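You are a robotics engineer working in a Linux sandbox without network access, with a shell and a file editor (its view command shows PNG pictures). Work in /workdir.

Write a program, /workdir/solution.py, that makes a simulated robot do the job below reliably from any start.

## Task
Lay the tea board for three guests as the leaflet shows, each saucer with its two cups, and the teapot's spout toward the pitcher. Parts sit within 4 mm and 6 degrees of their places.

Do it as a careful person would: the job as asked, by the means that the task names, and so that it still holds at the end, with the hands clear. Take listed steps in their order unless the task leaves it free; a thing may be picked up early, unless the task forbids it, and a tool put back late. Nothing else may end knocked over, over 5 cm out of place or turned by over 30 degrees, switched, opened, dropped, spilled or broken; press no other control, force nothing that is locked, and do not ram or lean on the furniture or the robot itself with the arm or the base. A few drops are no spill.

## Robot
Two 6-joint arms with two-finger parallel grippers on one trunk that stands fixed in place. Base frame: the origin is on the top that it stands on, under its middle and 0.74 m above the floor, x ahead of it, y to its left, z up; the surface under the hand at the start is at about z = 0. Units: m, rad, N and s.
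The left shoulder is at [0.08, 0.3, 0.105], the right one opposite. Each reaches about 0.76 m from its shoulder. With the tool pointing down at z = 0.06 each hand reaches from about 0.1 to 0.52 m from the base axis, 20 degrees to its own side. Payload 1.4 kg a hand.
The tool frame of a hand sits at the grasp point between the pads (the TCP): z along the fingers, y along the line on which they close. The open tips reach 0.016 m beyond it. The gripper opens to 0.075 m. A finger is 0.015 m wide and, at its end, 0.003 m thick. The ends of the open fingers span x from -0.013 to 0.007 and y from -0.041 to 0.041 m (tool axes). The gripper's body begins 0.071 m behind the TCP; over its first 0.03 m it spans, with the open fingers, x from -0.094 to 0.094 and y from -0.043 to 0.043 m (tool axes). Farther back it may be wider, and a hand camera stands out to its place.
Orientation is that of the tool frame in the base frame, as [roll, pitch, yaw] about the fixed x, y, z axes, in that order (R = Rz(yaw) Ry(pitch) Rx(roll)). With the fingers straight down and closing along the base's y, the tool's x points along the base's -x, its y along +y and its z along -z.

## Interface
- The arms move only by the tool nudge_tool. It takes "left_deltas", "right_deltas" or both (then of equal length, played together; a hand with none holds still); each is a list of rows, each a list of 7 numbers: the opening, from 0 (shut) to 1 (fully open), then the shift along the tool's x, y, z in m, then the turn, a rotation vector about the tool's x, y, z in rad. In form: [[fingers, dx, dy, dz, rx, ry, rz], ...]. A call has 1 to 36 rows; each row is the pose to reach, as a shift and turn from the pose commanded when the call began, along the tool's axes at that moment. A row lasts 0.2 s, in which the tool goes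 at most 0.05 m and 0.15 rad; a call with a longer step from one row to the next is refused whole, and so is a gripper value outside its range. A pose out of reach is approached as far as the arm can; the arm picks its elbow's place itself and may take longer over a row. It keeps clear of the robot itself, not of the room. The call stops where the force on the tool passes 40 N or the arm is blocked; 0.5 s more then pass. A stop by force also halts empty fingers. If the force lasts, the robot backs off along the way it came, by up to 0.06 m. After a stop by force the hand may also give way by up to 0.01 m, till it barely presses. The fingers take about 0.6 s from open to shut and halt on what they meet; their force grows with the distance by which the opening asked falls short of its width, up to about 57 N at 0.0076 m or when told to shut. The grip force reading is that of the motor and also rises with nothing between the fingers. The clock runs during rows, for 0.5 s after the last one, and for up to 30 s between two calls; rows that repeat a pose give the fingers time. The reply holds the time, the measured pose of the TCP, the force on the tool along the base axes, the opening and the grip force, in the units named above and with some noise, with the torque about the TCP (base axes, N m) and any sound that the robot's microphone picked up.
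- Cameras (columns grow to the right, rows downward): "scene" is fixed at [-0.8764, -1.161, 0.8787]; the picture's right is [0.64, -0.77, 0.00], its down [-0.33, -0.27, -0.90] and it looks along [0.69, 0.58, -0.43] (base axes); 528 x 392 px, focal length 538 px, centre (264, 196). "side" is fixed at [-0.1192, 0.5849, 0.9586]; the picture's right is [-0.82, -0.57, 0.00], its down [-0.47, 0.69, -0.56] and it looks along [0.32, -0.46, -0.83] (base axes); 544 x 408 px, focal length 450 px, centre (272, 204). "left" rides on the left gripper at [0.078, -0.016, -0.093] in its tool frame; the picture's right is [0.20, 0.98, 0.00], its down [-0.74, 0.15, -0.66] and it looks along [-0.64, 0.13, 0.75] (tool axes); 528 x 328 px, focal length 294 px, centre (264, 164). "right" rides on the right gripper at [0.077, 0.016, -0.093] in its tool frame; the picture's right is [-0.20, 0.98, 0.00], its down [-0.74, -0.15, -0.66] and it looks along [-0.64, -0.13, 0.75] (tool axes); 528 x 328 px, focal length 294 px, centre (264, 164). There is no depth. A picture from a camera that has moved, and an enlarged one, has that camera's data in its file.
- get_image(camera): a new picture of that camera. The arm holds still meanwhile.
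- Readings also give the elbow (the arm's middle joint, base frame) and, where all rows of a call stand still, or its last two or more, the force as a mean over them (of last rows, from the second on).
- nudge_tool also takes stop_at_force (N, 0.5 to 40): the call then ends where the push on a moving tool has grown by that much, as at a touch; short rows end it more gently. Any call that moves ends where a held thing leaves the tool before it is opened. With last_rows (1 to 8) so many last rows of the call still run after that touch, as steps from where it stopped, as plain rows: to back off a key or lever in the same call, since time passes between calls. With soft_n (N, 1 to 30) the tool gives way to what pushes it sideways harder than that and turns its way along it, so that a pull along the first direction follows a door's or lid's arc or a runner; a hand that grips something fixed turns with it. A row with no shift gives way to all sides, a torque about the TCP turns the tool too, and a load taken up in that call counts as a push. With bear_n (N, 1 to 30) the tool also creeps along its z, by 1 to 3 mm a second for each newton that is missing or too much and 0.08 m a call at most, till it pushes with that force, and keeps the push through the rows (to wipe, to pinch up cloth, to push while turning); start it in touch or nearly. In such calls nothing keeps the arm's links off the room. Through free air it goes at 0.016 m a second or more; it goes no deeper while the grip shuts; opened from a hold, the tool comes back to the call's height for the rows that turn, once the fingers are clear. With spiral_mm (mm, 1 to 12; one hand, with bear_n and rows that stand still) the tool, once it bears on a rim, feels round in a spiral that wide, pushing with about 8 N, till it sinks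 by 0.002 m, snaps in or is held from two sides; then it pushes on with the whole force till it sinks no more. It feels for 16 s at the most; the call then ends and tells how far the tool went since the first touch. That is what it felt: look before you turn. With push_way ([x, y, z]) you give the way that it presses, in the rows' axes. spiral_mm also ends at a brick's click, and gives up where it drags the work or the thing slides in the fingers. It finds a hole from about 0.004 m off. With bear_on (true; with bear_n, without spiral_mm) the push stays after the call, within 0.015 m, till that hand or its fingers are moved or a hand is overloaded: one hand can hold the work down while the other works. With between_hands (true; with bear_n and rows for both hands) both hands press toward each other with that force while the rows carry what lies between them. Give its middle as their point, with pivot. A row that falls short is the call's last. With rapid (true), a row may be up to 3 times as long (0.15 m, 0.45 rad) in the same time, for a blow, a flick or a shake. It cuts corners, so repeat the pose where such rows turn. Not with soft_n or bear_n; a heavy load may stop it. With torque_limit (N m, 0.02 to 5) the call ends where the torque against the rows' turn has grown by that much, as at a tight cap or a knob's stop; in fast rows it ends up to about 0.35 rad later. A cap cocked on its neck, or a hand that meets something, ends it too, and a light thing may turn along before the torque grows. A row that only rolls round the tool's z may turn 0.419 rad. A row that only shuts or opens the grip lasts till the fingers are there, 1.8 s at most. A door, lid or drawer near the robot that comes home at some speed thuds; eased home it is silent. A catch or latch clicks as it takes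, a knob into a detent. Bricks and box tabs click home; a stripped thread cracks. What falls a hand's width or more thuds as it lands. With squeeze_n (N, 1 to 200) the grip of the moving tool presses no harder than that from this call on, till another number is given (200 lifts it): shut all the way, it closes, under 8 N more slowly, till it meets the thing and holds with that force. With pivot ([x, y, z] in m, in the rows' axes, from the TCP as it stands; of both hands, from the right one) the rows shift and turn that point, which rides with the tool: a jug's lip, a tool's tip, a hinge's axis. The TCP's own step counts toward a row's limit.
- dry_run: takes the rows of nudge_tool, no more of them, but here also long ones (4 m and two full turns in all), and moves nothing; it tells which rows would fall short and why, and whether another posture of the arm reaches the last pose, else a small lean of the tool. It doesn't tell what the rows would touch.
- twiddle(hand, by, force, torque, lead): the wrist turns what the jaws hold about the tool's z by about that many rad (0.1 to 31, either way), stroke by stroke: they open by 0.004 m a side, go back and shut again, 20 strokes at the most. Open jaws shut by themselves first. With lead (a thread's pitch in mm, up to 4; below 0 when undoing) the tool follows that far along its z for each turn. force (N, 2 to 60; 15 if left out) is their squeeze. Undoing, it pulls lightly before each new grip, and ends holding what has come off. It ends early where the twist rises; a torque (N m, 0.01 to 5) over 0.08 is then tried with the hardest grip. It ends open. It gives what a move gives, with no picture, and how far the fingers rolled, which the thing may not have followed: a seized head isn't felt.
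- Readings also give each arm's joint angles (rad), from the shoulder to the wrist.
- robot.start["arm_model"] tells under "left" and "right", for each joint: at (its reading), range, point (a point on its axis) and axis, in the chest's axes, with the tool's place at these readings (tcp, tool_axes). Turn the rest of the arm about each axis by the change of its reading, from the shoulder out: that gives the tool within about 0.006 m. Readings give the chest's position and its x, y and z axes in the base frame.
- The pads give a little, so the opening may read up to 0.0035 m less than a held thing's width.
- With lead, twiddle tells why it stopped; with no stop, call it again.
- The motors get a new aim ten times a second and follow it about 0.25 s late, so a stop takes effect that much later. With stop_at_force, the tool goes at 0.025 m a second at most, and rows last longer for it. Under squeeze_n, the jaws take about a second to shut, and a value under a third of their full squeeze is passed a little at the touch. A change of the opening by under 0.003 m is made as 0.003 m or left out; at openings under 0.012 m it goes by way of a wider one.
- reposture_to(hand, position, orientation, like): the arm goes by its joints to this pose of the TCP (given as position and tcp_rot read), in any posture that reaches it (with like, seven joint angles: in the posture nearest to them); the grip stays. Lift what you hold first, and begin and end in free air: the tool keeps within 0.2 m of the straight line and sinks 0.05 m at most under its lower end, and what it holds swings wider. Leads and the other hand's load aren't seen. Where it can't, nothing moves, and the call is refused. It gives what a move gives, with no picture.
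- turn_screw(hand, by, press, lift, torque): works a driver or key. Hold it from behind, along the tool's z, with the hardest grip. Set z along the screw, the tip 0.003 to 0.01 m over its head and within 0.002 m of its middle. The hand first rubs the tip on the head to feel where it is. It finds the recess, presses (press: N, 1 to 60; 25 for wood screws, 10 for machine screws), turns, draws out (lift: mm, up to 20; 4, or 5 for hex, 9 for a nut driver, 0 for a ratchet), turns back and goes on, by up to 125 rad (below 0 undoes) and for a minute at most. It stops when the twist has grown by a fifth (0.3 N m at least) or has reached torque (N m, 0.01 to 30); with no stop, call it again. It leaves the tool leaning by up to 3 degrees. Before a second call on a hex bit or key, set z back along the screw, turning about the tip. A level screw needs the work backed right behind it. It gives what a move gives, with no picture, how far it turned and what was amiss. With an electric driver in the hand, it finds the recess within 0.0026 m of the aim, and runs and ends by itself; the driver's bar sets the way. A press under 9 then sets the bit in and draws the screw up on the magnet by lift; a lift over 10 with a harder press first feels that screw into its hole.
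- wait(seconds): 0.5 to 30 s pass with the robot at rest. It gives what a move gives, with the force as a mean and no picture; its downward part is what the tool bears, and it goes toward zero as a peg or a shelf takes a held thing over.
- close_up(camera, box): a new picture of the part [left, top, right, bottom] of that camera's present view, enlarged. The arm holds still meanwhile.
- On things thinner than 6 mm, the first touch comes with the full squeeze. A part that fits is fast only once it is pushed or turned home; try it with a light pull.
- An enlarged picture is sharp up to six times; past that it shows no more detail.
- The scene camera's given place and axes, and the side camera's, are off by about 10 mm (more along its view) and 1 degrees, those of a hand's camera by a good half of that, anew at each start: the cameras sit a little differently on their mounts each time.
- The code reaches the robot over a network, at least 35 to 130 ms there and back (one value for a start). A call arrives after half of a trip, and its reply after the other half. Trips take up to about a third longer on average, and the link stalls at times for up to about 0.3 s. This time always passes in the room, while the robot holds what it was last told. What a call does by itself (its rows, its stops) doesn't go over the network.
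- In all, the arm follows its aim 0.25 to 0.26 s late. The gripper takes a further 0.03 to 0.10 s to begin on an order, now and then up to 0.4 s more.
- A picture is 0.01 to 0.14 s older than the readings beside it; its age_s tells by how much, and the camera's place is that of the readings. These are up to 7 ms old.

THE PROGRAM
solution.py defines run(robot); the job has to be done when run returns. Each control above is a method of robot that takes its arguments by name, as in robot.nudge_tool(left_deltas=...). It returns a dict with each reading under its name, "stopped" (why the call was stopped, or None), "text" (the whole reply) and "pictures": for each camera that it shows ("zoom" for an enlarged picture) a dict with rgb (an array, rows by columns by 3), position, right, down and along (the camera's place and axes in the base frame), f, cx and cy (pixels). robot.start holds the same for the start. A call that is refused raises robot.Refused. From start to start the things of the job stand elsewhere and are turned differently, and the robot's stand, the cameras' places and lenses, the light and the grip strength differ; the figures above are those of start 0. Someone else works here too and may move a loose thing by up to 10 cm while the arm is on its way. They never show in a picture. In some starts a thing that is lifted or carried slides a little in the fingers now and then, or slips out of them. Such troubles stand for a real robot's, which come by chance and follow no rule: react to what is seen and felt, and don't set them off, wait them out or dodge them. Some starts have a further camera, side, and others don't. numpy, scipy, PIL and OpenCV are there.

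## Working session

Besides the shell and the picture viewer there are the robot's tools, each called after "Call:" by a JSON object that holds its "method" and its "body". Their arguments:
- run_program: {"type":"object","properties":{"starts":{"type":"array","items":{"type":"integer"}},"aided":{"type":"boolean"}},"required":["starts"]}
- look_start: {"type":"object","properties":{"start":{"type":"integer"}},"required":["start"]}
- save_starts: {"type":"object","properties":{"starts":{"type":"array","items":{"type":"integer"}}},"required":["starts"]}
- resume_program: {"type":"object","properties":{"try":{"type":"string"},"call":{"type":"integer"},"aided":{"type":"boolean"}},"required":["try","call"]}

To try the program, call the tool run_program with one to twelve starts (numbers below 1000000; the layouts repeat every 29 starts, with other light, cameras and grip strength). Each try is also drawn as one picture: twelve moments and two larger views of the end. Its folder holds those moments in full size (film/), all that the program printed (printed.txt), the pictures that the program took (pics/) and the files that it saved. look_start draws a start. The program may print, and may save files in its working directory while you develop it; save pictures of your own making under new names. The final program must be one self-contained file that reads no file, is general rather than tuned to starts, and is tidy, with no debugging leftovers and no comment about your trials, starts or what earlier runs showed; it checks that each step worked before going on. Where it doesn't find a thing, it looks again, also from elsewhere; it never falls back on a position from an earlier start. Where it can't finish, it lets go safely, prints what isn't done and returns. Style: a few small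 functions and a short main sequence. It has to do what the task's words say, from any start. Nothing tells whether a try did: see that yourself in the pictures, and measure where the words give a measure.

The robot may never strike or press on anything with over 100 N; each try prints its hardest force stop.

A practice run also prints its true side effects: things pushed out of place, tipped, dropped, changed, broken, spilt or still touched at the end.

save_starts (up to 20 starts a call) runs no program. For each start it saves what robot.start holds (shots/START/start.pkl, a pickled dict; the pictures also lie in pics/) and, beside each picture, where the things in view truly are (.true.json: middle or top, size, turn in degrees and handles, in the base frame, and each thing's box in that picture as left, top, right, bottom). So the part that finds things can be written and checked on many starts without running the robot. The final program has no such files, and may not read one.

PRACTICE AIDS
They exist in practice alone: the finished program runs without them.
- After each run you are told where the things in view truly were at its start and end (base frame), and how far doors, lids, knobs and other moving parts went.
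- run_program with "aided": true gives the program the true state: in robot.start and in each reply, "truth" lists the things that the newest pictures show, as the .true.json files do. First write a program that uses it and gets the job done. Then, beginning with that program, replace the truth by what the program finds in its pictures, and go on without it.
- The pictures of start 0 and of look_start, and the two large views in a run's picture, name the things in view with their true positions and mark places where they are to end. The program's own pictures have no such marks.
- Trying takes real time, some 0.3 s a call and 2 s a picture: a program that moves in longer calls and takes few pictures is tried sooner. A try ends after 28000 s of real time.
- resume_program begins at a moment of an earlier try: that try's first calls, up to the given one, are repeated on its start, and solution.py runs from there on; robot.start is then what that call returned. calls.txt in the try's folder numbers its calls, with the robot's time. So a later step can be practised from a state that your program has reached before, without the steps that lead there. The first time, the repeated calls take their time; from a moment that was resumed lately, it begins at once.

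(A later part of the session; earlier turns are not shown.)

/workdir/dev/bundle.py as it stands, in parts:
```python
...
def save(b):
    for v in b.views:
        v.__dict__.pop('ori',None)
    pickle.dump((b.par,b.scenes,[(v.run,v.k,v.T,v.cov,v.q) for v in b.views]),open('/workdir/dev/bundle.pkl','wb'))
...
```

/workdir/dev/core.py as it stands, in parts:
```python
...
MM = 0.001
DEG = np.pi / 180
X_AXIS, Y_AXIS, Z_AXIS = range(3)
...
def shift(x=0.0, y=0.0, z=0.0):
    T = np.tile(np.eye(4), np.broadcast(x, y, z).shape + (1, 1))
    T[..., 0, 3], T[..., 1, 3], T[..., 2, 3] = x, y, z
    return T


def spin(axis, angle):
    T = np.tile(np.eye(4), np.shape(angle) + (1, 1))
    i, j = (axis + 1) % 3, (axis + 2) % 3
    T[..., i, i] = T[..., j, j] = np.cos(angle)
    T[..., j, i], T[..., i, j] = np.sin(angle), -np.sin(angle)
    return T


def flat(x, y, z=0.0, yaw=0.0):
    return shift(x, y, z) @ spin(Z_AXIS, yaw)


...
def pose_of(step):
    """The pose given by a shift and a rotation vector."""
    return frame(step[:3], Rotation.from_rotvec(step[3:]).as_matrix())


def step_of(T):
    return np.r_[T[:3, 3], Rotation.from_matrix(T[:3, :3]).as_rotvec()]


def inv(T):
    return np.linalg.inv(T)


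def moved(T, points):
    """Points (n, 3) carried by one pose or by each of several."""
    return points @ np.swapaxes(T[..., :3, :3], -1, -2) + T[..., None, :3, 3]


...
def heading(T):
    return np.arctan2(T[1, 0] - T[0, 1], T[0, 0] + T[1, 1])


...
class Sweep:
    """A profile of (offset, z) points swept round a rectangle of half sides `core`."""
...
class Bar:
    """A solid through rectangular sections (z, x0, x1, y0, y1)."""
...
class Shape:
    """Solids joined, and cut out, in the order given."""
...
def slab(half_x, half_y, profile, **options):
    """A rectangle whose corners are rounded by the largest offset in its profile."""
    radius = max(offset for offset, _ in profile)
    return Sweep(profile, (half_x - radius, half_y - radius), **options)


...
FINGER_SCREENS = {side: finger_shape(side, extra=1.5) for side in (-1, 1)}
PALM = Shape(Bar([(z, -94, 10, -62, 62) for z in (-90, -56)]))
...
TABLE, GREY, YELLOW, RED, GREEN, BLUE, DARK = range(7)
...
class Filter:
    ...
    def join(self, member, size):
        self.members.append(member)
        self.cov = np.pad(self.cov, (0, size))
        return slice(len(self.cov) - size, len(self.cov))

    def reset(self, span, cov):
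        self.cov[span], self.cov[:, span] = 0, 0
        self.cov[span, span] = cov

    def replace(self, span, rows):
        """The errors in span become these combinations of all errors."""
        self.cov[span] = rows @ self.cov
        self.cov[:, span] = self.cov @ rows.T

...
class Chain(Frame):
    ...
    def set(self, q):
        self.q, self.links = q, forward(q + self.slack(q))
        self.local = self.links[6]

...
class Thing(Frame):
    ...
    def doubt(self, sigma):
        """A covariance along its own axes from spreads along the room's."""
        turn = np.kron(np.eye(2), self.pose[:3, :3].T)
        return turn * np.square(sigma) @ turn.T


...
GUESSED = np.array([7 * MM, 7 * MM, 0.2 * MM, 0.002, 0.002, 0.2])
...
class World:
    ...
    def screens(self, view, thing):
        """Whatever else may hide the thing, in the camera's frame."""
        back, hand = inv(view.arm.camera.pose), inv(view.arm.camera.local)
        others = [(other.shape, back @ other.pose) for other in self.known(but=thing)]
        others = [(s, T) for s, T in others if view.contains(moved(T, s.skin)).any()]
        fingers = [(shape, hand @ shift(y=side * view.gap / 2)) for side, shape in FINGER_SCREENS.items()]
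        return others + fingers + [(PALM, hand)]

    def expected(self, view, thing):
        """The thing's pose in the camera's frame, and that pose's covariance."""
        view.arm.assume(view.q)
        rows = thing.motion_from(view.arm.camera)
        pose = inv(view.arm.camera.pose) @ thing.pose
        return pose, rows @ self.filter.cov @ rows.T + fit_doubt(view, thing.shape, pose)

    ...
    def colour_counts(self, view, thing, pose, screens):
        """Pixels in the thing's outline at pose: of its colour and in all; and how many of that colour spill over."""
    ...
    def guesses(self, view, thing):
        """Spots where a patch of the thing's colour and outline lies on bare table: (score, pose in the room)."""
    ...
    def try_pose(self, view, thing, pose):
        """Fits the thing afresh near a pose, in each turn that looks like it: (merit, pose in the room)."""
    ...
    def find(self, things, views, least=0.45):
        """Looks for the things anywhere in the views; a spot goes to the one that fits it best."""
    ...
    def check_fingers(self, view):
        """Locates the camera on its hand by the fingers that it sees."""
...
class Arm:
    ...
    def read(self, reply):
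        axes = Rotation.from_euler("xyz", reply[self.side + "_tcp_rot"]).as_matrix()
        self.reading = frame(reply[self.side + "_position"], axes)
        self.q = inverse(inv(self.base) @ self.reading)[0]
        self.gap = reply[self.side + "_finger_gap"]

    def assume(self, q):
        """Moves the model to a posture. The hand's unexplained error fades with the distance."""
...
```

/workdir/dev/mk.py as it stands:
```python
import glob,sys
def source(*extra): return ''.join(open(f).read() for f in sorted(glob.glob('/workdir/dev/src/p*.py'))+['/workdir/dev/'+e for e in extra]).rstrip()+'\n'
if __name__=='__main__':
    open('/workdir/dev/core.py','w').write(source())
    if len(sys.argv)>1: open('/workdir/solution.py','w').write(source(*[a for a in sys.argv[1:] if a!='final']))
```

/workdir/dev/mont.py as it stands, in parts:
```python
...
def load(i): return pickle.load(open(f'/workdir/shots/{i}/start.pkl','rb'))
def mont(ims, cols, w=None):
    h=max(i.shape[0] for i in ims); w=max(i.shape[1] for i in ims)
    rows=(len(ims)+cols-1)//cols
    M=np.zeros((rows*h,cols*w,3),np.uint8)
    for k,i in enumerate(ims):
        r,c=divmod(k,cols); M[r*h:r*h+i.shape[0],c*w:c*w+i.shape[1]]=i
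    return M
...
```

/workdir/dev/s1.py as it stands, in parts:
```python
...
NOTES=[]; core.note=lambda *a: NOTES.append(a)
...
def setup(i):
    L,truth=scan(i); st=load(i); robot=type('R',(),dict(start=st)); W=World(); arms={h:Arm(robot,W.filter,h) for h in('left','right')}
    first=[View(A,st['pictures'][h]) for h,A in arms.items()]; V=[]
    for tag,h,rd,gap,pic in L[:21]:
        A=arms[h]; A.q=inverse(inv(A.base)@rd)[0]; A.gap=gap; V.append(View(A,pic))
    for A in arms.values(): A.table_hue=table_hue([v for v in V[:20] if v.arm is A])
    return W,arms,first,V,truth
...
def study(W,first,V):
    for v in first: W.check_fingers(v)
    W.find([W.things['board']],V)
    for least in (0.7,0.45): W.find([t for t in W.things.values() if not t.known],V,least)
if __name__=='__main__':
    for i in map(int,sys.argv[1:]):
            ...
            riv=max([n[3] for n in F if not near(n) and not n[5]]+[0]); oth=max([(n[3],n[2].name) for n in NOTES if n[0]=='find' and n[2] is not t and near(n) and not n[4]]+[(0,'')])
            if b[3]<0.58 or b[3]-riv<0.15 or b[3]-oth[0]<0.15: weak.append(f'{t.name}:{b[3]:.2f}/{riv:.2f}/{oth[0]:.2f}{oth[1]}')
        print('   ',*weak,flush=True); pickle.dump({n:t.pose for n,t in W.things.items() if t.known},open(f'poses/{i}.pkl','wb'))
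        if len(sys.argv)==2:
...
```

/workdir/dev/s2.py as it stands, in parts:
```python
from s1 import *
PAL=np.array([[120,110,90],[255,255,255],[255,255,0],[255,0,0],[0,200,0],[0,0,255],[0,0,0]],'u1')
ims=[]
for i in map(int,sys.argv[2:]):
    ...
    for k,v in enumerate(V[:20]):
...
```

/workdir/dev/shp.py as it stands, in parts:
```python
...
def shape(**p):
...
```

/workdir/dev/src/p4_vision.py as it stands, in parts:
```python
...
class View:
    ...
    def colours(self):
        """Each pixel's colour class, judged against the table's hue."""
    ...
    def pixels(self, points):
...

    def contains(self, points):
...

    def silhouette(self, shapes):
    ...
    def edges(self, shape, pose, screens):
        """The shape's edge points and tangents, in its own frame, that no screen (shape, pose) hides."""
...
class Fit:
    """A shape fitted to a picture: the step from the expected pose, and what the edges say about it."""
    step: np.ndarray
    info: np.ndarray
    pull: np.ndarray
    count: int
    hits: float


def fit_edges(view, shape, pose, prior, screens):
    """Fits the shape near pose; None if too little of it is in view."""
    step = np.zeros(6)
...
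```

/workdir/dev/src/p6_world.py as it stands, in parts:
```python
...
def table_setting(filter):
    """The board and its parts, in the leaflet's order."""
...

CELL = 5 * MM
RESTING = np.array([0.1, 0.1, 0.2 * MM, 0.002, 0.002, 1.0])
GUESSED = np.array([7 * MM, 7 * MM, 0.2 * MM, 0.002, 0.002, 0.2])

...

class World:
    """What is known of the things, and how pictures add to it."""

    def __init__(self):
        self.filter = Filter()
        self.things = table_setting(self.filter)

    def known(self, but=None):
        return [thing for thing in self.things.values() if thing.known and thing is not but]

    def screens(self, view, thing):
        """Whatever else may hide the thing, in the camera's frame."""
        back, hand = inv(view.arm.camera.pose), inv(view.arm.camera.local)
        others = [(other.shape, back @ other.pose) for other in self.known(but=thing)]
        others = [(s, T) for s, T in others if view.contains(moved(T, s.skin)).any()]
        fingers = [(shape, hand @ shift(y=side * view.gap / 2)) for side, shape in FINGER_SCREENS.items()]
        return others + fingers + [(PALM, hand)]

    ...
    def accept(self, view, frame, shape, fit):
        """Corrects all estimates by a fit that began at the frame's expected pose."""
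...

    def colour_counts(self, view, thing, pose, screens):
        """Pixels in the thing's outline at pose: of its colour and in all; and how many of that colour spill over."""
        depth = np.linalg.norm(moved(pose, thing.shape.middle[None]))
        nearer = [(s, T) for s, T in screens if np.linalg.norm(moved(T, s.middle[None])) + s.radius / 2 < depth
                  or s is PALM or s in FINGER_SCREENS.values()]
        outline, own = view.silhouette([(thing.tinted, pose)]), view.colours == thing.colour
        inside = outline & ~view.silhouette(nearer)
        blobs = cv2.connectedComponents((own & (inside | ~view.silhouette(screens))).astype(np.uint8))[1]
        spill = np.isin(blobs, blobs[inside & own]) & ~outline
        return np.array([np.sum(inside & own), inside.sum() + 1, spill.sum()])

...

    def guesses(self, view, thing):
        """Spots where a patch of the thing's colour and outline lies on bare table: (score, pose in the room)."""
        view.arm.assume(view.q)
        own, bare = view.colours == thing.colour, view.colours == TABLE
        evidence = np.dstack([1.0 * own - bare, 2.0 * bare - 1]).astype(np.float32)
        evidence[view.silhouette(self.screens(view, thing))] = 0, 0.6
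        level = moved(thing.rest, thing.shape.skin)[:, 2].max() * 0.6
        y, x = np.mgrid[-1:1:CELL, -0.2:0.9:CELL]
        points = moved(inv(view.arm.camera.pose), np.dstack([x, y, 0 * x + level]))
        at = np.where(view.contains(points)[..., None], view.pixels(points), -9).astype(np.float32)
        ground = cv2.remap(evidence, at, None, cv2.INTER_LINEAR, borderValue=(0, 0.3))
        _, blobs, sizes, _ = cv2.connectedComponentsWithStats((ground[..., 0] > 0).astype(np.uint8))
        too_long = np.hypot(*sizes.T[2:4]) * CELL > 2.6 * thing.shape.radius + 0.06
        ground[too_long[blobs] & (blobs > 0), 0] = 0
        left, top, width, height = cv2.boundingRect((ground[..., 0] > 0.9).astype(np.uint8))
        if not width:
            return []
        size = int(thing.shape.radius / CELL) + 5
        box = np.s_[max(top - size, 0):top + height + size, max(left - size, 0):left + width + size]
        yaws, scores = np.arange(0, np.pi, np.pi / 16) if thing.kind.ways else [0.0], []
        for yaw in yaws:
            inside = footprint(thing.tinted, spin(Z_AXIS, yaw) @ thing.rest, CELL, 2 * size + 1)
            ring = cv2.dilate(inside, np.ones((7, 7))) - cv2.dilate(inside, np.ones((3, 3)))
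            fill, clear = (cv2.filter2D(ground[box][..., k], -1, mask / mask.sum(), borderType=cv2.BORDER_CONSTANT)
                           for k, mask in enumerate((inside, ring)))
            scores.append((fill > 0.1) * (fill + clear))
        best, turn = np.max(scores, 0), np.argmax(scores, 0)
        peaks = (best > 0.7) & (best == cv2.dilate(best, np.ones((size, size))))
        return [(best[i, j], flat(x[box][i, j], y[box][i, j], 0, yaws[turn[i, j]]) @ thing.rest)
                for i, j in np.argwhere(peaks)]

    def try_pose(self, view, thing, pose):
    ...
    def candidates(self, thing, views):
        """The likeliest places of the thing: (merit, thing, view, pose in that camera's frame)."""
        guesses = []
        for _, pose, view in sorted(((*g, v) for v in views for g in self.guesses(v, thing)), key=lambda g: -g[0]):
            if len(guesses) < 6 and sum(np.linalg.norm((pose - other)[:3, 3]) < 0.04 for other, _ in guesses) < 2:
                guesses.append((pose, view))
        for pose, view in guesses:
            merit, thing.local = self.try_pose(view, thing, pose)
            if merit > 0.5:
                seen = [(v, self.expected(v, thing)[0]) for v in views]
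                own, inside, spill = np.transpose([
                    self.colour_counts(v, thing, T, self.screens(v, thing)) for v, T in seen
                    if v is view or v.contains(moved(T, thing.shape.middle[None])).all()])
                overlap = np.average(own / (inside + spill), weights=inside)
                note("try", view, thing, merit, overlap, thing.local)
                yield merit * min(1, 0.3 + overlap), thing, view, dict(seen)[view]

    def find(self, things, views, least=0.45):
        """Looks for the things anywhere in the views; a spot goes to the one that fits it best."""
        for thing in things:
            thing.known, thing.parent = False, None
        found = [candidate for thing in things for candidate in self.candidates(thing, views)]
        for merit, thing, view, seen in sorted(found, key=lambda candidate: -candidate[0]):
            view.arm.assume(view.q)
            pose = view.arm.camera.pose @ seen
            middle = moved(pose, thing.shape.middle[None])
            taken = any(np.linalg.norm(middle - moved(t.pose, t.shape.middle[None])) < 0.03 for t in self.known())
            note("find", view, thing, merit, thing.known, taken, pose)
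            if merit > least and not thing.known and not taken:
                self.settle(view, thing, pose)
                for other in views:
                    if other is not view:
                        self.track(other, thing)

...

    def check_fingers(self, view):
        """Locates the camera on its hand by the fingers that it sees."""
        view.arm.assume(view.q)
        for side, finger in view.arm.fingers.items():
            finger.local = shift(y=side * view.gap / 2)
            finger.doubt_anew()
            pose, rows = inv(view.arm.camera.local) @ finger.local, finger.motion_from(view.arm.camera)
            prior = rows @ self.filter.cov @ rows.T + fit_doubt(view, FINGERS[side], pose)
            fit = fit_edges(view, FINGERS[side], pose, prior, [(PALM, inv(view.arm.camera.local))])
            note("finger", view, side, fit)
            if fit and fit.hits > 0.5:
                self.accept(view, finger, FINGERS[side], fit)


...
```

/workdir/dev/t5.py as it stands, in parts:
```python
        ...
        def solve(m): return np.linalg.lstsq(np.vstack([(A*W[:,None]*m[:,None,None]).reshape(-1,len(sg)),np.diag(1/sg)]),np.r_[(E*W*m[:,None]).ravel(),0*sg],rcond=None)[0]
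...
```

View /workdir/dev/a.png

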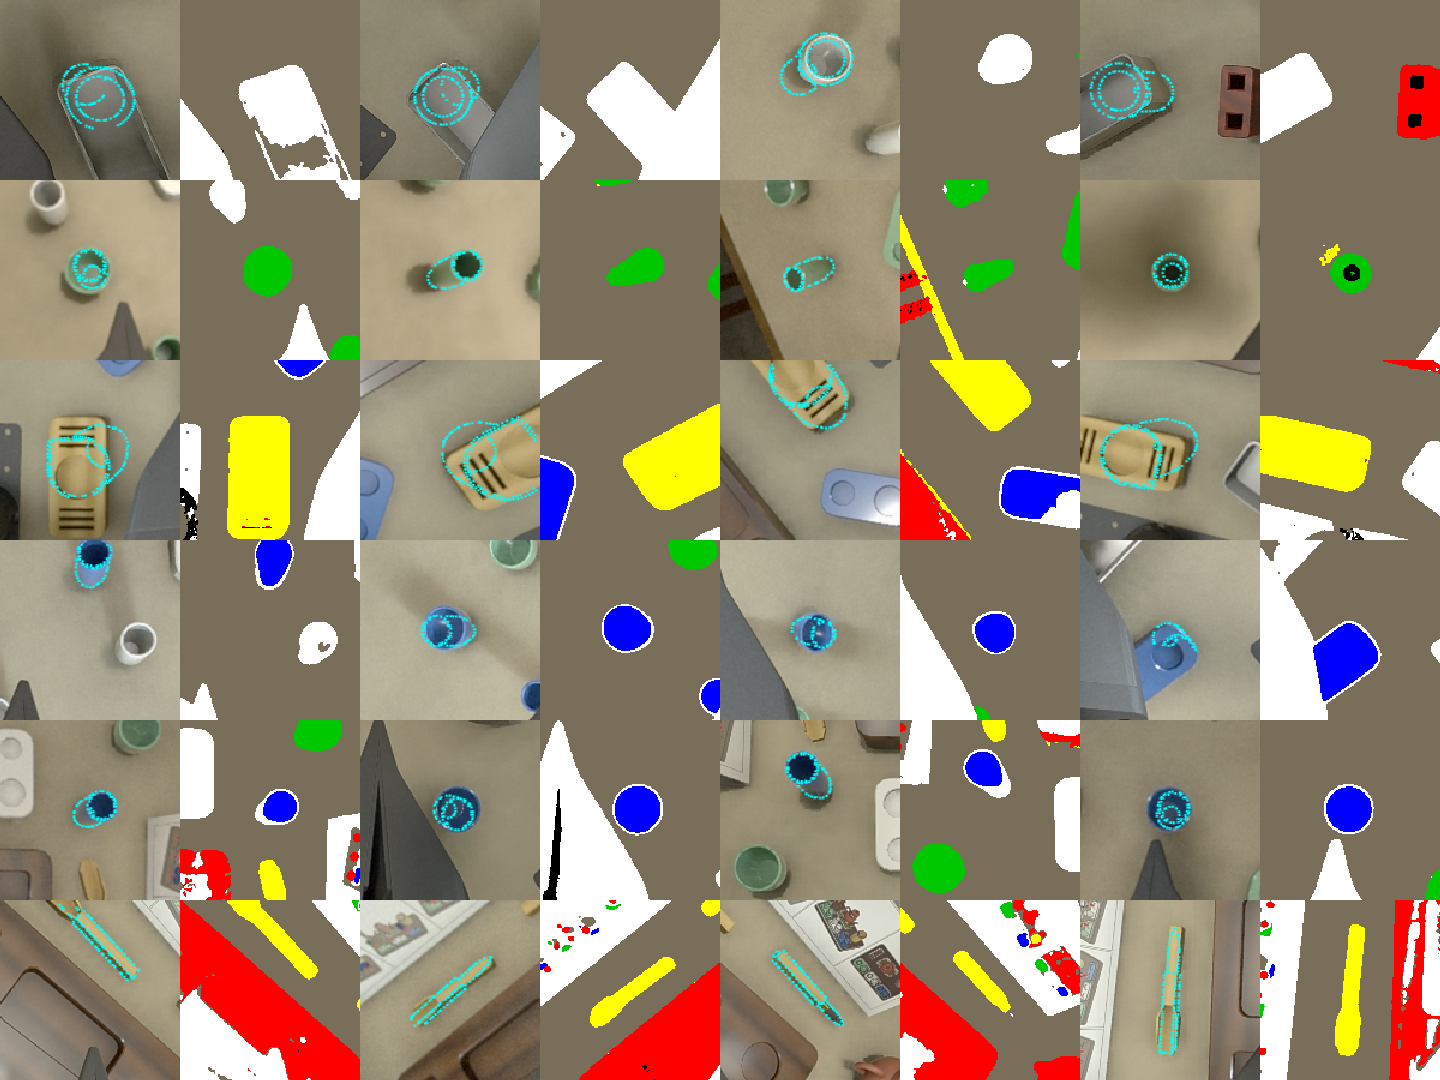

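```bash
cd /workdir/dev; cat > s4.py <<'E'
from s1 import *
out=[]
for i in map(int,sys.argv[2:]):
    W,arms,first,V,truth=setup(i); V=V[:20]; P=pickle.load(open(f'poses/{i}.pkl','rb'))
    for v in first: W.check_fingers(v)
    W.find([W.things['board']],V)
    for t in list(W.things.values())[1:]:
        G=[]
        for sc,pose,view in sorted(((*g,v) for v in V for g in W.guesses(v,t)),key=lambda g:-g[0]):
            if len(G)<8 and sum(np.linalg.norm((pose-o)[:3,3])<0.04 for o,_,_ in G)<2: G.append((pose,view,sc))
        for pose,view,sc in G:
            m,t.local=W.try_pose(view,t,pose)
            if m<0.4: continue
            W.filter.reset(t.span,t.doubt(GUESSED*[.4,.4,1,1,1,.2])); rows=[]
            for v in V:
                T,prior=W.expected(v,t)
                if not v.contains(moved(T,t.shape.middle[None])).all(): continue
                S=W.screens(v,t); f=fit_edges(v,t.shape,T,prior,S)
                if not f: continue
                T=T@pose_of(f.step); own,ins,sp=W.colour_counts(v,t,T,S); tab=np.sum(v.colours[v.silhouette([(t.tinted,T)])&~v.silhouette(S)]==TABLE)
                rows.append([f.count,f.hits,own/ins,tab/ins,sp/(ins+sp),v is view])
            d=np.linalg.norm(moved(t.pose,t.shape.middle[None])-moved(P[t.name],t.shape.middle[None])) if t.name in P else -1
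            out.append((i,t.name,d,sc,m,np.array(rows)))
pickle.dump(out,open(sys.argv[1],'wb'))
E
export OMP_NUM_THREADS=1 OPENBLAS_NUM_THREADS=1; time (python s4.py f1.pkl 0 1 3 4 5 6 7 8 9 10 12 13 > o1.txt 2>&1 &  python s4.py f2.pkl 14 15 16 17 18 19 20 21 22 23 26 27 > o2.txt 2>&1; wait); cat o1.txt o2.txt
```

```text
real	5m38.564s
user	10m57.755s
sys	0m8.922s
```

```bash
cd /workdir/dev; cat > s5.py <<'E'
import pickle,numpy as np
np.set_printoptions(precision=2,suppress=True,linewidth=190)
D=[d for f in('f1.pkl','f2.pkl') for d in pickle.load(open(f,'rb')) if d[2]>=0 and len(d[5]) and (d[2]<0.008 or d[2]>0.03)]
F=np.array([[d[4],*np.average(d[5][:,1:5],0,d[5][:,0]),len(d[5])] for d in D]); y=np.array([d[2]<0.008 for d in D]); nm=np.array([d[1] for d in D]); st=np.array([d[0] for d in D])
print(len(D),y.sum())
def rep(S):
    rows=[]
    for n in dict.fromkeys(nm):
        b=[S[(nm==n)&y&(st==s)].max() for s in set(st) if ((nm==n)&y&(st==s)).any()]; f=S[(nm==n)&~y]
        rows.append(f'{n}: {len(b)} {np.min(b):.2f} {np.median(b):.2f} | {np.sort(np.r_[0,0,f])[-2:]}')
    print('\n'.join(rows))
for n in dict.fromkeys(nm): print(n.ljust(18),np.median(F[(nm==n)&y],0),np.percentile(F[(nm==n)&y][:,3:5],95,0),np.median(F[(nm==n)&~y],0) if ((nm==n)&~y).any() else '')
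from scipy.optimize import minimize
X=np.c_[F[:,:5],np.ones(len(F))]; w=minimize(lambda w:np.logaddexp(0,-(2*y-1)*(X@w)).sum()+.01*w[:5]@w[:5],np.zeros(6)).x; print(w)
rep(F[:,1]-F[:,3]-1.5*F[:,4]+0.3*(F[:,2]-1))
E
python s5.py
```

```text
2460 790
pan                [0.87 0.88 0.86 0.14 0.01 4.  ] [0.2  0.03] [0.46 0.46 0.69 0.22 0.06 3.  ]
grate              [0.95 0.95 0.92 0.05 0.01 6.  ] [0.14 0.01] [0.48 0.42 0.56 0.35 0.11 4.  ]
teapot             [0.9  0.9  0.97 0.   0.05 4.  ] [0.01 0.06] [0.5  0.39 0.39 0.48 0.06 3.  ]
infuser            [0.86 0.85 0.73 0.27 0.02 4.  ] [0.34 0.19] [0.48 0.49 0.71 0.28 0.   3.5 ]
lid                [0.93 0.93 1.   0.   0.06 4.  ] [0.   0.08] [0.58 0.59 0.81 0.02 0.41 3.  ]
pitcher            [0.76 0.75 0.95 0.03 0.04 3.  ] [0.07 0.08] [0.51 0.45 0.81 0.17 0.42 4.  ]
strainer           [0.74 0.73 0.74 0.01 0.05 4.  ] [0.03 0.07] [0.51 0.53 0.88 0.11 0.27 4.  ]
block              [0.83 0.83 0.93 0.01 0.02 4.  ] [0.03 0.05] [0.49 0.49 0.89 0.07 0.38 4.  ]
scoop              [0.89 0.9  0.94 0.06 0.02 4.  ] [0.09 0.1 ] [0.57 0.57 0.67 0.15 0.39 2.  ]
brush              [0.95 0.95 0.88 0.12 0.01 4.  ] [0.17 0.08] [0.66 0.65 0.84 0.07 0.38 3.  ]
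green saucer       [0.93 0.91 0.97 0.02 0.01 5.  ] [0.04 0.02] [0.49 0.36 0.39 0.57 0.02 4.  ]
white saucer       [0.94 0.92 0.96 0.04 0.   4.  ] [0.1  0.01] [0.47 0.46 0.88 0.08 0.2  4.  ]
blue saucer        [0.86 0.88 0.92 0.   0.   4.  ] [0.02 0.  ] [0.49 0.32 0.36 0.57 0.03 4.  ]
green aroma cup    [0.75 0.77 0.87 0.12 0.05 3.  ] [0.22 0.11] [0.57 0.55 0.92 0.06 0.59 3.  ]
white aroma cup    [0.83 0.83 0.85 0.15 0.02 2.  ] [0.35 0.07] [0.49 0.5  0.88 0.11 0.36 3.  ]
blue aroma cup     [0.76 0.74 0.68 0.05 0.02 3.  ] [0.12 0.04] [0.56 0.55 0.91 0.03 0.59 4.  ]
green tasting cup  [0.92 0.89 0.93 0.06 0.01 3.  ] [0.11 0.04] [0.47 0.45 0.75 0.19 0.3  3.  ]
white tasting cup  [0.94 0.93 0.92 0.08 0.01 3.  ] [0.18 0.02] [0.45 0.46 0.87 0.11 0.34 3.  ]
blue tasting cup   [0.7  0.72 0.89 0.02 0.   4.  ] [0.05 0.01] [0.43 0.45 0.88 0.05 0.46 4.  ]
[  9.58  12.51   5.94  -6.54 -27.54 -17.  ]
pan: 24 0.52 0.70 | [0.32 0.33]
grate: 24 0.72 0.87 | [0.08 0.14]
teapot: 24 0.72 0.82 | [0.11 0.14]
infuser: 19 0.01 0.47 | [0.31 0.34]
lid: 24 0.59 0.84 | [0.33 0.35]
pitcher: 22 0.25 0.66 | [0. 0.]
strainer: 24 0.43 0.58 | [0.46 0.46]
block: 23 0.68 0.77 | [0.01 0.05]
scoop: 24 0.72 0.80 | [0.31 0.37]
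brush: 24 0.66 0.78 | [0.47 0.5 ]
green saucer: 24 0.79 0.86 | [0.07 0.23]
white saucer: 23 0.72 0.84 | [0.56 0.59]
blue saucer: 23 0.74 0.84 | [0. 0.]
green aroma cup: 21 0.33 0.53 | [0.21 0.22]
white aroma cup: 24 0.14 0.60 | [0.19 0.2 ]
blue aroma cup: 13 0.47 0.59 | [0.33 0.37]
green tasting cup: 24 0.61 0.79 | [0.1  0.11]
white tasting cup: 24 0.58 0.82 | [0.03 0.05]
blue tasting cup: 23 0.56 0.67 | [0.17 0.22]
```

```bash
cd /workdir/dev; python - <<'E'
p='src/p6_world.py'; s=open(p).read()
a=s.index('    def colour_counts('); b=s.index('    def guesses(')
s=s[:a]+'''    def colour_match(self, view, thing, pose, screens):
        """How much of the thing's outline at pose has its colour, and how much of that patch spills over."""
        depth = np.linalg.norm(moved(pose, thing.shape.middle[None]))
        nearer = [(s, T) for s, T in screens if np.linalg.norm(moved(T, s.middle[None])) + s.radius / 2 < depth
                  or s is PALM or s in FINGER_SCREENS.values()]
        outline, own = view.silhouette([(thing.tinted, pose)]), view.colours == thing.colour
        inside = outline & ~view.silhouette(nearer)
        blobs = cv2.connectedComponents((own & (inside | ~view.silhouette(screens))).astype(np.uint8))[1]
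        spill = np.sum(np.isin(blobs, blobs[inside & own]) & ~outline)
        return np.sum(inside & own) / (inside.sum() + 1), spill / (inside.sum() + spill + 1)

    def measure(self, view, thing):
        """Fits the thing's edges near where it is expected; None if the view shows too little of it."""
        pose, prior = self.expected(view, thing)
        if not view.contains(moved(pose, thing.shape.skin)).any():
            return None
        screens = self.screens(view, thing)
        fit = fit_edges(view, thing.shape, pose, 2 * prior, screens)
        if fit:
            fit.fill, fit.spill = self.colour_match(view, thing, pose @ pose_of(fit.step), screens)
            fit.surprise = fit.step @ np.linalg.solve(prior, fit.step)
        return fit

    def track(self, view, thing):
        """Refines the thing's pose. True if it is seen, False if it is missed, None if this view can't tell."""
        fit = self.measure(view, thing)
        if fit is None:
            return None
        note("track", view, thing, fit)
        if fit.hits < 0.5 or fit.fill < 0.12 or fit.surprise > 40:
            return False
        self.accept(view, thing, thing.shape, fit)
        return True

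'''+s[b:]
a=s.index('            if merit > 0.5:\n                seen = [(v'); b=s.index('    def find(')
s=s[:a]+'''            if merit > 0.45:
                self.filter.reset(thing.span, thing.doubt(GUESSED / 3))
                fits = [fit for fit in (self.measure(other, thing) for other in views) if fit]
                merits = [fit.hits - 0.5 * (1 - fit.fill) - 1.3 * fit.spill for fit in fits]
                merit = np.average([0, *merits], weights=[10] + [fit.count for fit in fits])
                note("try", view, thing, merit, fits, thing.local)
                yield merit, thing, view, self.expected(view, thing)[0]

'''+s[b:]
s=s.replace("least=0.45","least=0.25")
open(p,'w').write(s)
p='src/p4_vision.py'; s=open(p).read()
s=s.replace("    hits: float\n","    hits: float\n    fill: float = 0.0\n    spill: float = 0.0\n    surprise: float = 0.0\n")
open(p,'w').write(s)
p='s1.py'; s=open(p).read()
s=s.replace("(0.7,0.45)","(0.55,0.25)").replace("b[3]<0.58 or b[3]-riv<0.15 or b[3]-oth[0]<0.15","b[3]<0.42 or b[3]-riv<0.2 or b[3]-oth[0]<0.15")
open(p,'w').write(s)
E
python mk.py; export OMP_NUM_THREADS=1 OPENBLAS_NUM_THREADS=1; (python s1.py $(seq 0 14) > o1.txt 2>&1 &  python s1.py $(seq 15 28) > o2.txt 2>&1; wait); cat o1.txt o2.txt | sed 's/fingers.*//' | paste - - ; python s2.py pitcher 11
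```

```text
0 32 s 1.1 [] [] 	   
1 31 s 1.6 [] [] 	    pitcher:0.35/0.00/0.00
2 30 s 0.6 [] [] 	   
3 28 s 1.4 [] [] 	    strainer:0.56/0.52/0.00
4 30 s 1.3 [] [] 	   
5 28 s 0.7 [] [] 	    strainer:0.41/0.00/0.00
6 34 s 1.4 [] [] 	   
7 26 s 0.9 [] [] 	   
8 28 s 1.6 ['pitcher:5mm,0deg', 'green aroma cup:5mm,0deg'] [] 	    white aroma cup:0.47/0.35/0.00
9 28 s 1.0 [] [] 	   
10 25 s 0.8 [] [] 	   
11 26 s 0.8 [] ['pitcher'] 	   
12 26 s 0.9 [] [] 	   
13 28 s 1.0 [] [] 	    infuser:0.29/0.23/0.00
14 24 s 1.0 [] [] 	   
15 32 s 0.9 [] [] 	   
16 30 s 1.3 [] [] 	   
17 28 s 1.4 [] [] 	   
18 30 s 0.6 [] [] 	   
19 31 s 1.0 [] [] 	   
20 31 s 1.5 [] [] 	    strainer:0.40/0.00/0.00
21 28 s 0.9 ['pitcher:6mm,0deg'] [] 	    strainer:0.42/0.00/0.00
22 28 s 1.0 [] [] 	   
23 28 s 1.1 [] [] 	   
24 28 s 1.2 [] [] 	   
25 27 s 1.2 ['pitcher:5mm,0deg'] [] 	    board:0.81/0.78/0.00
26 26 s 0.7 [] [] 	   
27 28 s 1.5 [] [] 	   
28 26 s 1.0 [] [] 	   
11 17 []
```

View /workdir/dev/a.png

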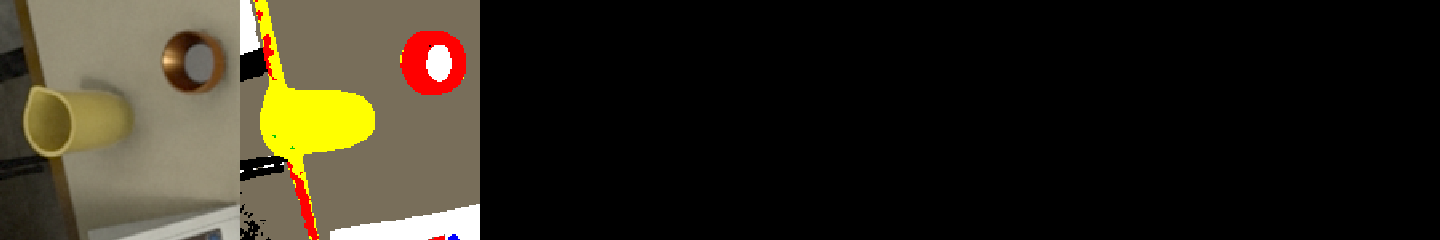

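```bash
cd /workdir/dev; cat > s6.py <<'E'
from s1 import *
def ground(W,V,cell=2*MM):
    x,y=np.mgrid[0.85:-0.15:-cell,0.8:-0.8:-cell]; acc=np.zeros(x.shape+(3,)); n=np.zeros(x.shape)
    for v in V:
        v.arm.assume(v.q); X=moved(inv(v.arm.camera.pose),np.dstack([x,y,0*x])); at=np.where(v.contains(X)[...,None],v.pixels(X),-9).astype('f4')
        ok=cv2.remap((~v.silhouette(W.screens(v,None)[-3:])).astype('f4'),at,None,0)*(X[...,2]/np.linalg.norm(X,axis=-1)**2)**6
        acc+=cv2.remap(v.rgb,at,None,1)*ok[...,None]; n+=ok
    return (255*(acc/(n[...,None]+1e-9)/255)**.7).astype('u1')
if __name__=='__main__':
    ims=[]
    for i in map(int,sys.argv[1:]):
        W,arms,first,V,truth=setup(i); V=V[:20]
        for v in first: W.check_fingers(v)
        W.find([W.things['board']],V); im=ground(W,V); B=W.things['board'].pose; print(i,B[:2,3]*1e3,heading(B)/DEG)
        for k in range(-1,9): im[min(499,int((0.85-k*.1)/.002)),::4]=255,0,0
        for k in range(-7,8): im[::4,int((0.8-k*.1)/.002)]=255,0,0
        ims.append(im)
    Image.fromarray(mont(ims,2)).save('a.png')
E
export OMP_NUM_THREADS=1 OPENBLAS_NUM_THREADS=1; python s6.py 0 5 11 18
```

```text
0 [377.39  -0.77] 0.19565219385105687
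5 [368.76  94.47] -0.40764196639698513
11 [ 366.24 -203.98] -0.4962906371088824
18 [318.12  49.14] -0.12061702843120971
```

View /workdir/dev/a.png

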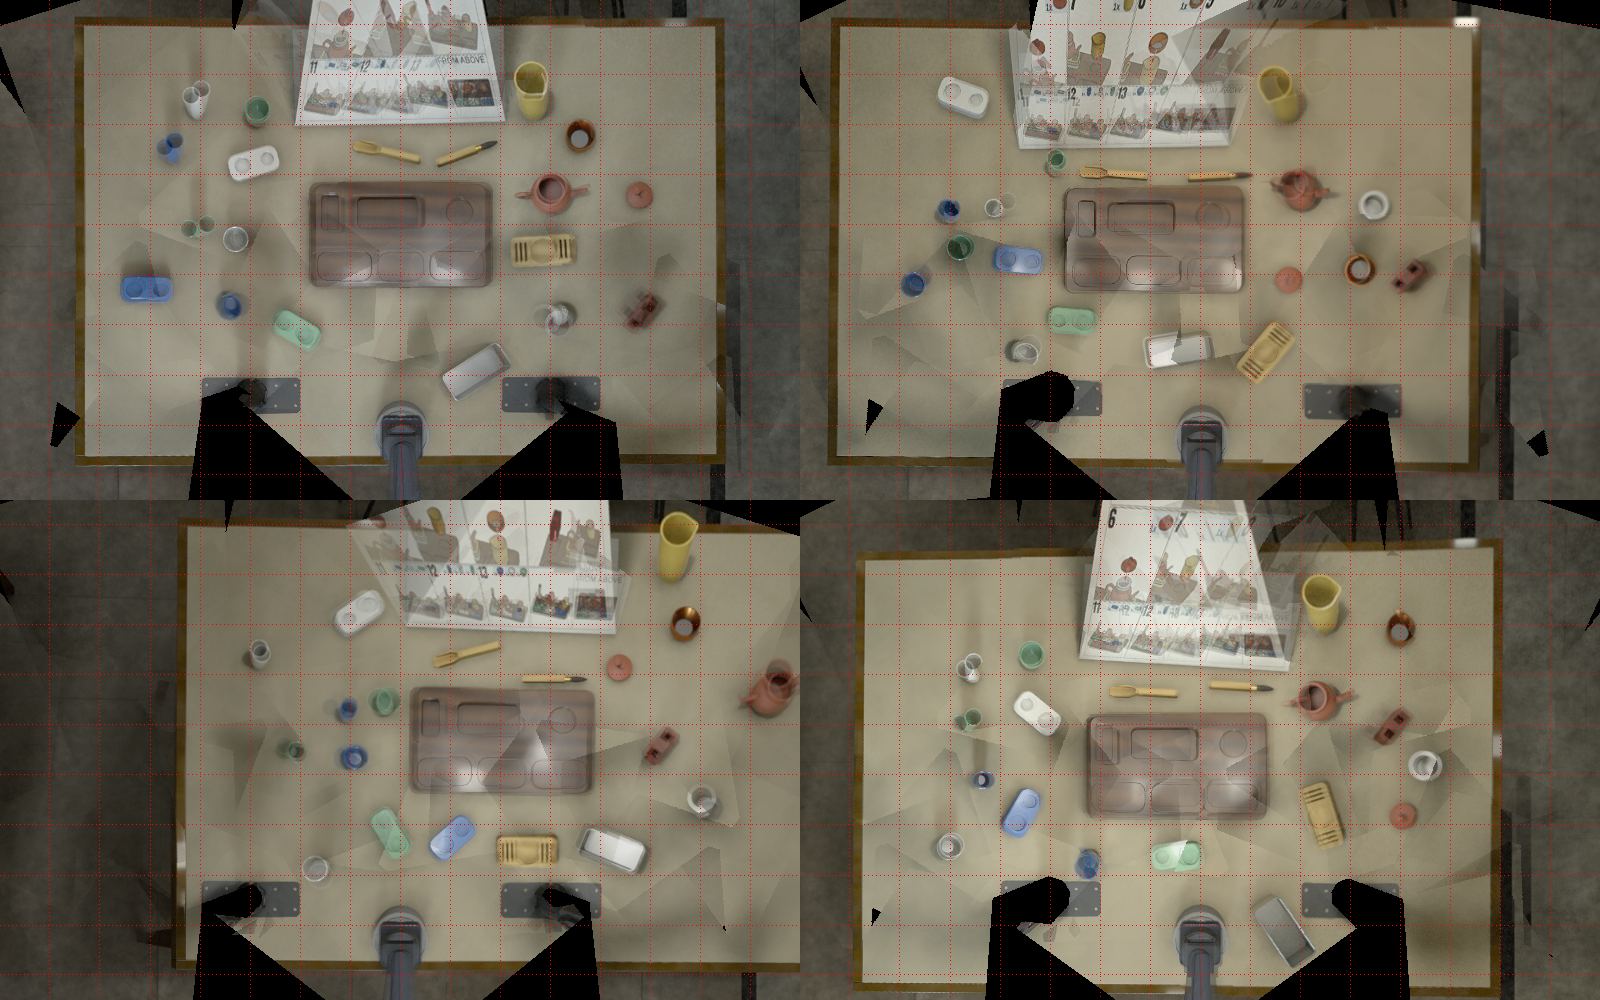

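```bash
cd /workdir/dev; python - <<'E'
p='src/p6_world.py'; s=open(p).read()
s=s.replace('''        y, x = np.mgrid[-1:1:CELL, -0.2:0.9:CELL]
        points = moved(inv(view.arm.camera.pose), np.dstack([x, y, 0 * x + level]))
        at = np.where(view.contains(points)[..., None], view.pixels(points), -9).astype(np.float32)
        ground = cv2.remap(evidence, at, None, cv2.INTER_LINEAR, borderValue=(0, 0.3))
''','''        ground = from_above(view, evidence, level, (0, 0.3))
''')
s=s.replace('''        return [(best[i, j], flat(x[box][i, j], y[box][i, j], 0, yaws[turn[i, j]]) @ thing.rest)
                for i, j in np.argwhere(peaks)]
''','''        return [(best[i, j], flat(*GROUND[box][i, j], yaws[turn[i, j]]) @ thing.rest) for i, j in np.argwhere(peaks)]
''')
s=s.replace('''CELL = 5 * MM
''','''CELL = 5 * MM
GROUND = np.mgrid[-0.2:0.9:CELL, -1:1:CELL, 0:1].T[0]
''')
s=s.replace('''class World:
''','''def from_above(view, image, level, beyond):
    """A picture of the view's size, laid onto the ground's grid at a height."""
    points = moved(inv(view.arm.camera.pose), GROUND + [0, 0, level])
    at = np.where(view.contains(points)[..., None], view.pixels(points), -9).astype(np.float32)
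    return cv2.remap(image.astype(np.float32), at, None, cv2.INTER_LINEAR, borderValue=beyond)


class World:
''')
s=s.replace(", 2.0 * bare - 1]).astype(np.float32)",", 2.0 * bare - 1])")
s=s.replace('''        self.things = table_setting(self.filter)
''','''        self.things = table_setting(self.filter)
        self.fixtures = [(FOOT, shift(0.06, y)) for y in (-0.3, 0.3)] + [(POLE, np.eye(4))]
''')
s=s.replace('''        others = [(other.shape, back @ other.pose) for other in self.known(but=thing)]
''','''        others = [(shape, back @ pose) for shape, pose in self.solids(but=thing)]
''')
s=s.replace('''    def screens(self''','''    def solids(self, but=None):
        return self.fixtures + [(thing.shape, thing.pose) for thing in self.known(but)]

    def screens(self''')
s=s.replace('''    def check_fingers(''','''    def find_leaflet(self, views):
        """Adds the leaflet as an obstacle, by the line behind the board where its white foot meets the table."""
        white = 0
        for view in views:
            view.arm.assume(view.q)
            paper = 1.0 * np.isin(view.colours, (GREY, BLUE)) - (view.colours == TABLE)
            white += from_above(view, paper * ~view.silhouette(self.screens(view, None)), 0, 0)
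        board = self.things["board"].pose
        x, y, _ = np.moveaxis(moved(inv(board), GROUND), -1, 0)
        behind = (np.abs(x - 0.25) < 0.15) & (np.abs(y) < 0.2)
        yaws, scores = heading(board) + np.arange(-12, 13) * DEG, []
        for yaw in yaws:
            x, y, _ = np.moveaxis(moved(spin(Z_AXIS, -yaw), np.mgrid[-50:51, -50:51, 0:1].T[0] * CELL), -1, 0)
            line = (np.abs(x) < 0.012) * (np.abs(y) < 0.24) * np.where((x > 0) & (np.abs(y) < 0.21), 1.0, -1.0)
            scores.append(cv2.filter2D(np.clip(white, -1, 1), -1, line) * behind)
        turn, i, j = np.unravel_index(np.argmax(scores), np.shape(scores))
        note("leaflet", np.max(scores))
        self.fixtures.append((LEAFLET, flat(*GROUND[i, j], yaws[turn])))

    def check_fingers(''')
open(p,'w').write(s)
p='src/p2b_models.py'; s=open(p).read()
s=s.rstrip()+'''
LEAFLET = Shape(Bar([(0, -3, 150, -215, 215), (280, 115, 150, -215, 215)]))
FOOT = Shape(slab(36, 100, [(2, 0), (2, 4)]), Sweep([(45, 0), (45, 150)]))
POLE = Shape(Sweep([(50, 0), (50, 40), (35, 60), (35, 400)], at=(-5, 0)))


'''
open(p,'w').write(s)
E
python mk.py; cat > s7.py <<'E'
from s1 import *
ims=[]
for i in map(int,sys.argv[1:]):
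    W,arms,first,V,truth=setup(i)
    for v in first: W.check_fingers(v)
    W.find([W.things['board']],V[:20]); W.find_leaflet(V[:20]); L=W.fixtures[-1][1]; print(i,step_of(inv(W.things['board'].pose)@L)[[0,1,5]]/[MM,MM,DEG],NOTES[-1][1])
    if len(sys.argv)>4: continue
    cand=[]
    for v in V:
        v.arm.assume(v.q); T=inv(v.arm.camera.pose)@L
        cand.append((v.contains(moved(T,LEAFLET.skin)).mean(),v,T))
    for _,v,T in sorted(cand,key=lambda c:-c[0])[:4]+[c for c in cand if c[1] in (V[0],V[4])]:
        im=(255*(v.rgb/255)**.7).astype('u1')
        for sh,P in W.fixtures:
            v.arm.assume(v.q); P=inv(v.arm.camera.pose)@P
            for u in v.pixels(moved(P,v.edges(sh,P,[])[0])): cv2.circle(im,(int(u[0]),int(u[1])),1,(255,0,0),-1)
        ims.append(im)
if ims: Image.fromarray(mont(ims,3)).save('a.png')
E
export OMP_NUM_THREADS=1 OPENBLAS_NUM_THREADS=1; python s7.py 0 11; python s7.py $(seq 0 28)
```

```text
0 [222.61   0.01  -0.  ] 419.52148
11 [223.85  -9.09  -2.  ] 422.64062
0 [222.61   0.01  -0.  ] 419.52148
1 [190.6 -58.2   4. ] 432.10352
2 [228.37 -20.31  -0.  ] 412.69336
3 [191.87  51.85  -6.  ] 417.31836
4 [195.68   6.88   4.  ] 385.8789
5 [185.84  56.85   1.  ] 436.9453
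6 [218.67  32.95  -5.  ] 407.39648
7 [217.94  -2.49  -0.  ] 411.42676
8 [216.11   2.62  -0.  ] 392.42773
9 [225.67  -0.76  -1.  ] 411.76172
10 [212.26 -14.87   3.  ] 416.0625
11 [223.85  -9.09  -2.  ] 422.64062
12 [234.31 -31.1    1.  ] 412.19336
13 [226.22  -1.94   1.  ] 435.6328
14 [212.13  60.04   3.  ] 386.4629
15 [226.71 -34.68   0.  ] 432.65137
16 [230.46 -33.58   3.  ] 387.14453
17 [212.87  12.27  -1.  ] 406.16992
18 [201.91 -13.71  -3.  ] 420.42676
19 [210.78 -26.24  -3.  ] 444.18945
20 [202.12 -46.64  -2.  ] 418.23047
21 [209.68 -28.14   0.  ] 391.95703
22 [187.39  51.73  -3.  ] 430.3828
23 [218.96 -47.29   0.  ] 452.85547
24 [232.21   9.64   0.  ] 394.44727
25 [210.3   19.94  -1.  ] 393.35352
26 [226.83  -5.04  -0.  ] 470.88672
27 [204.05  16.48   8.  ] 429.375
28 [220.15   5.26   1.  ] 410.26953
```

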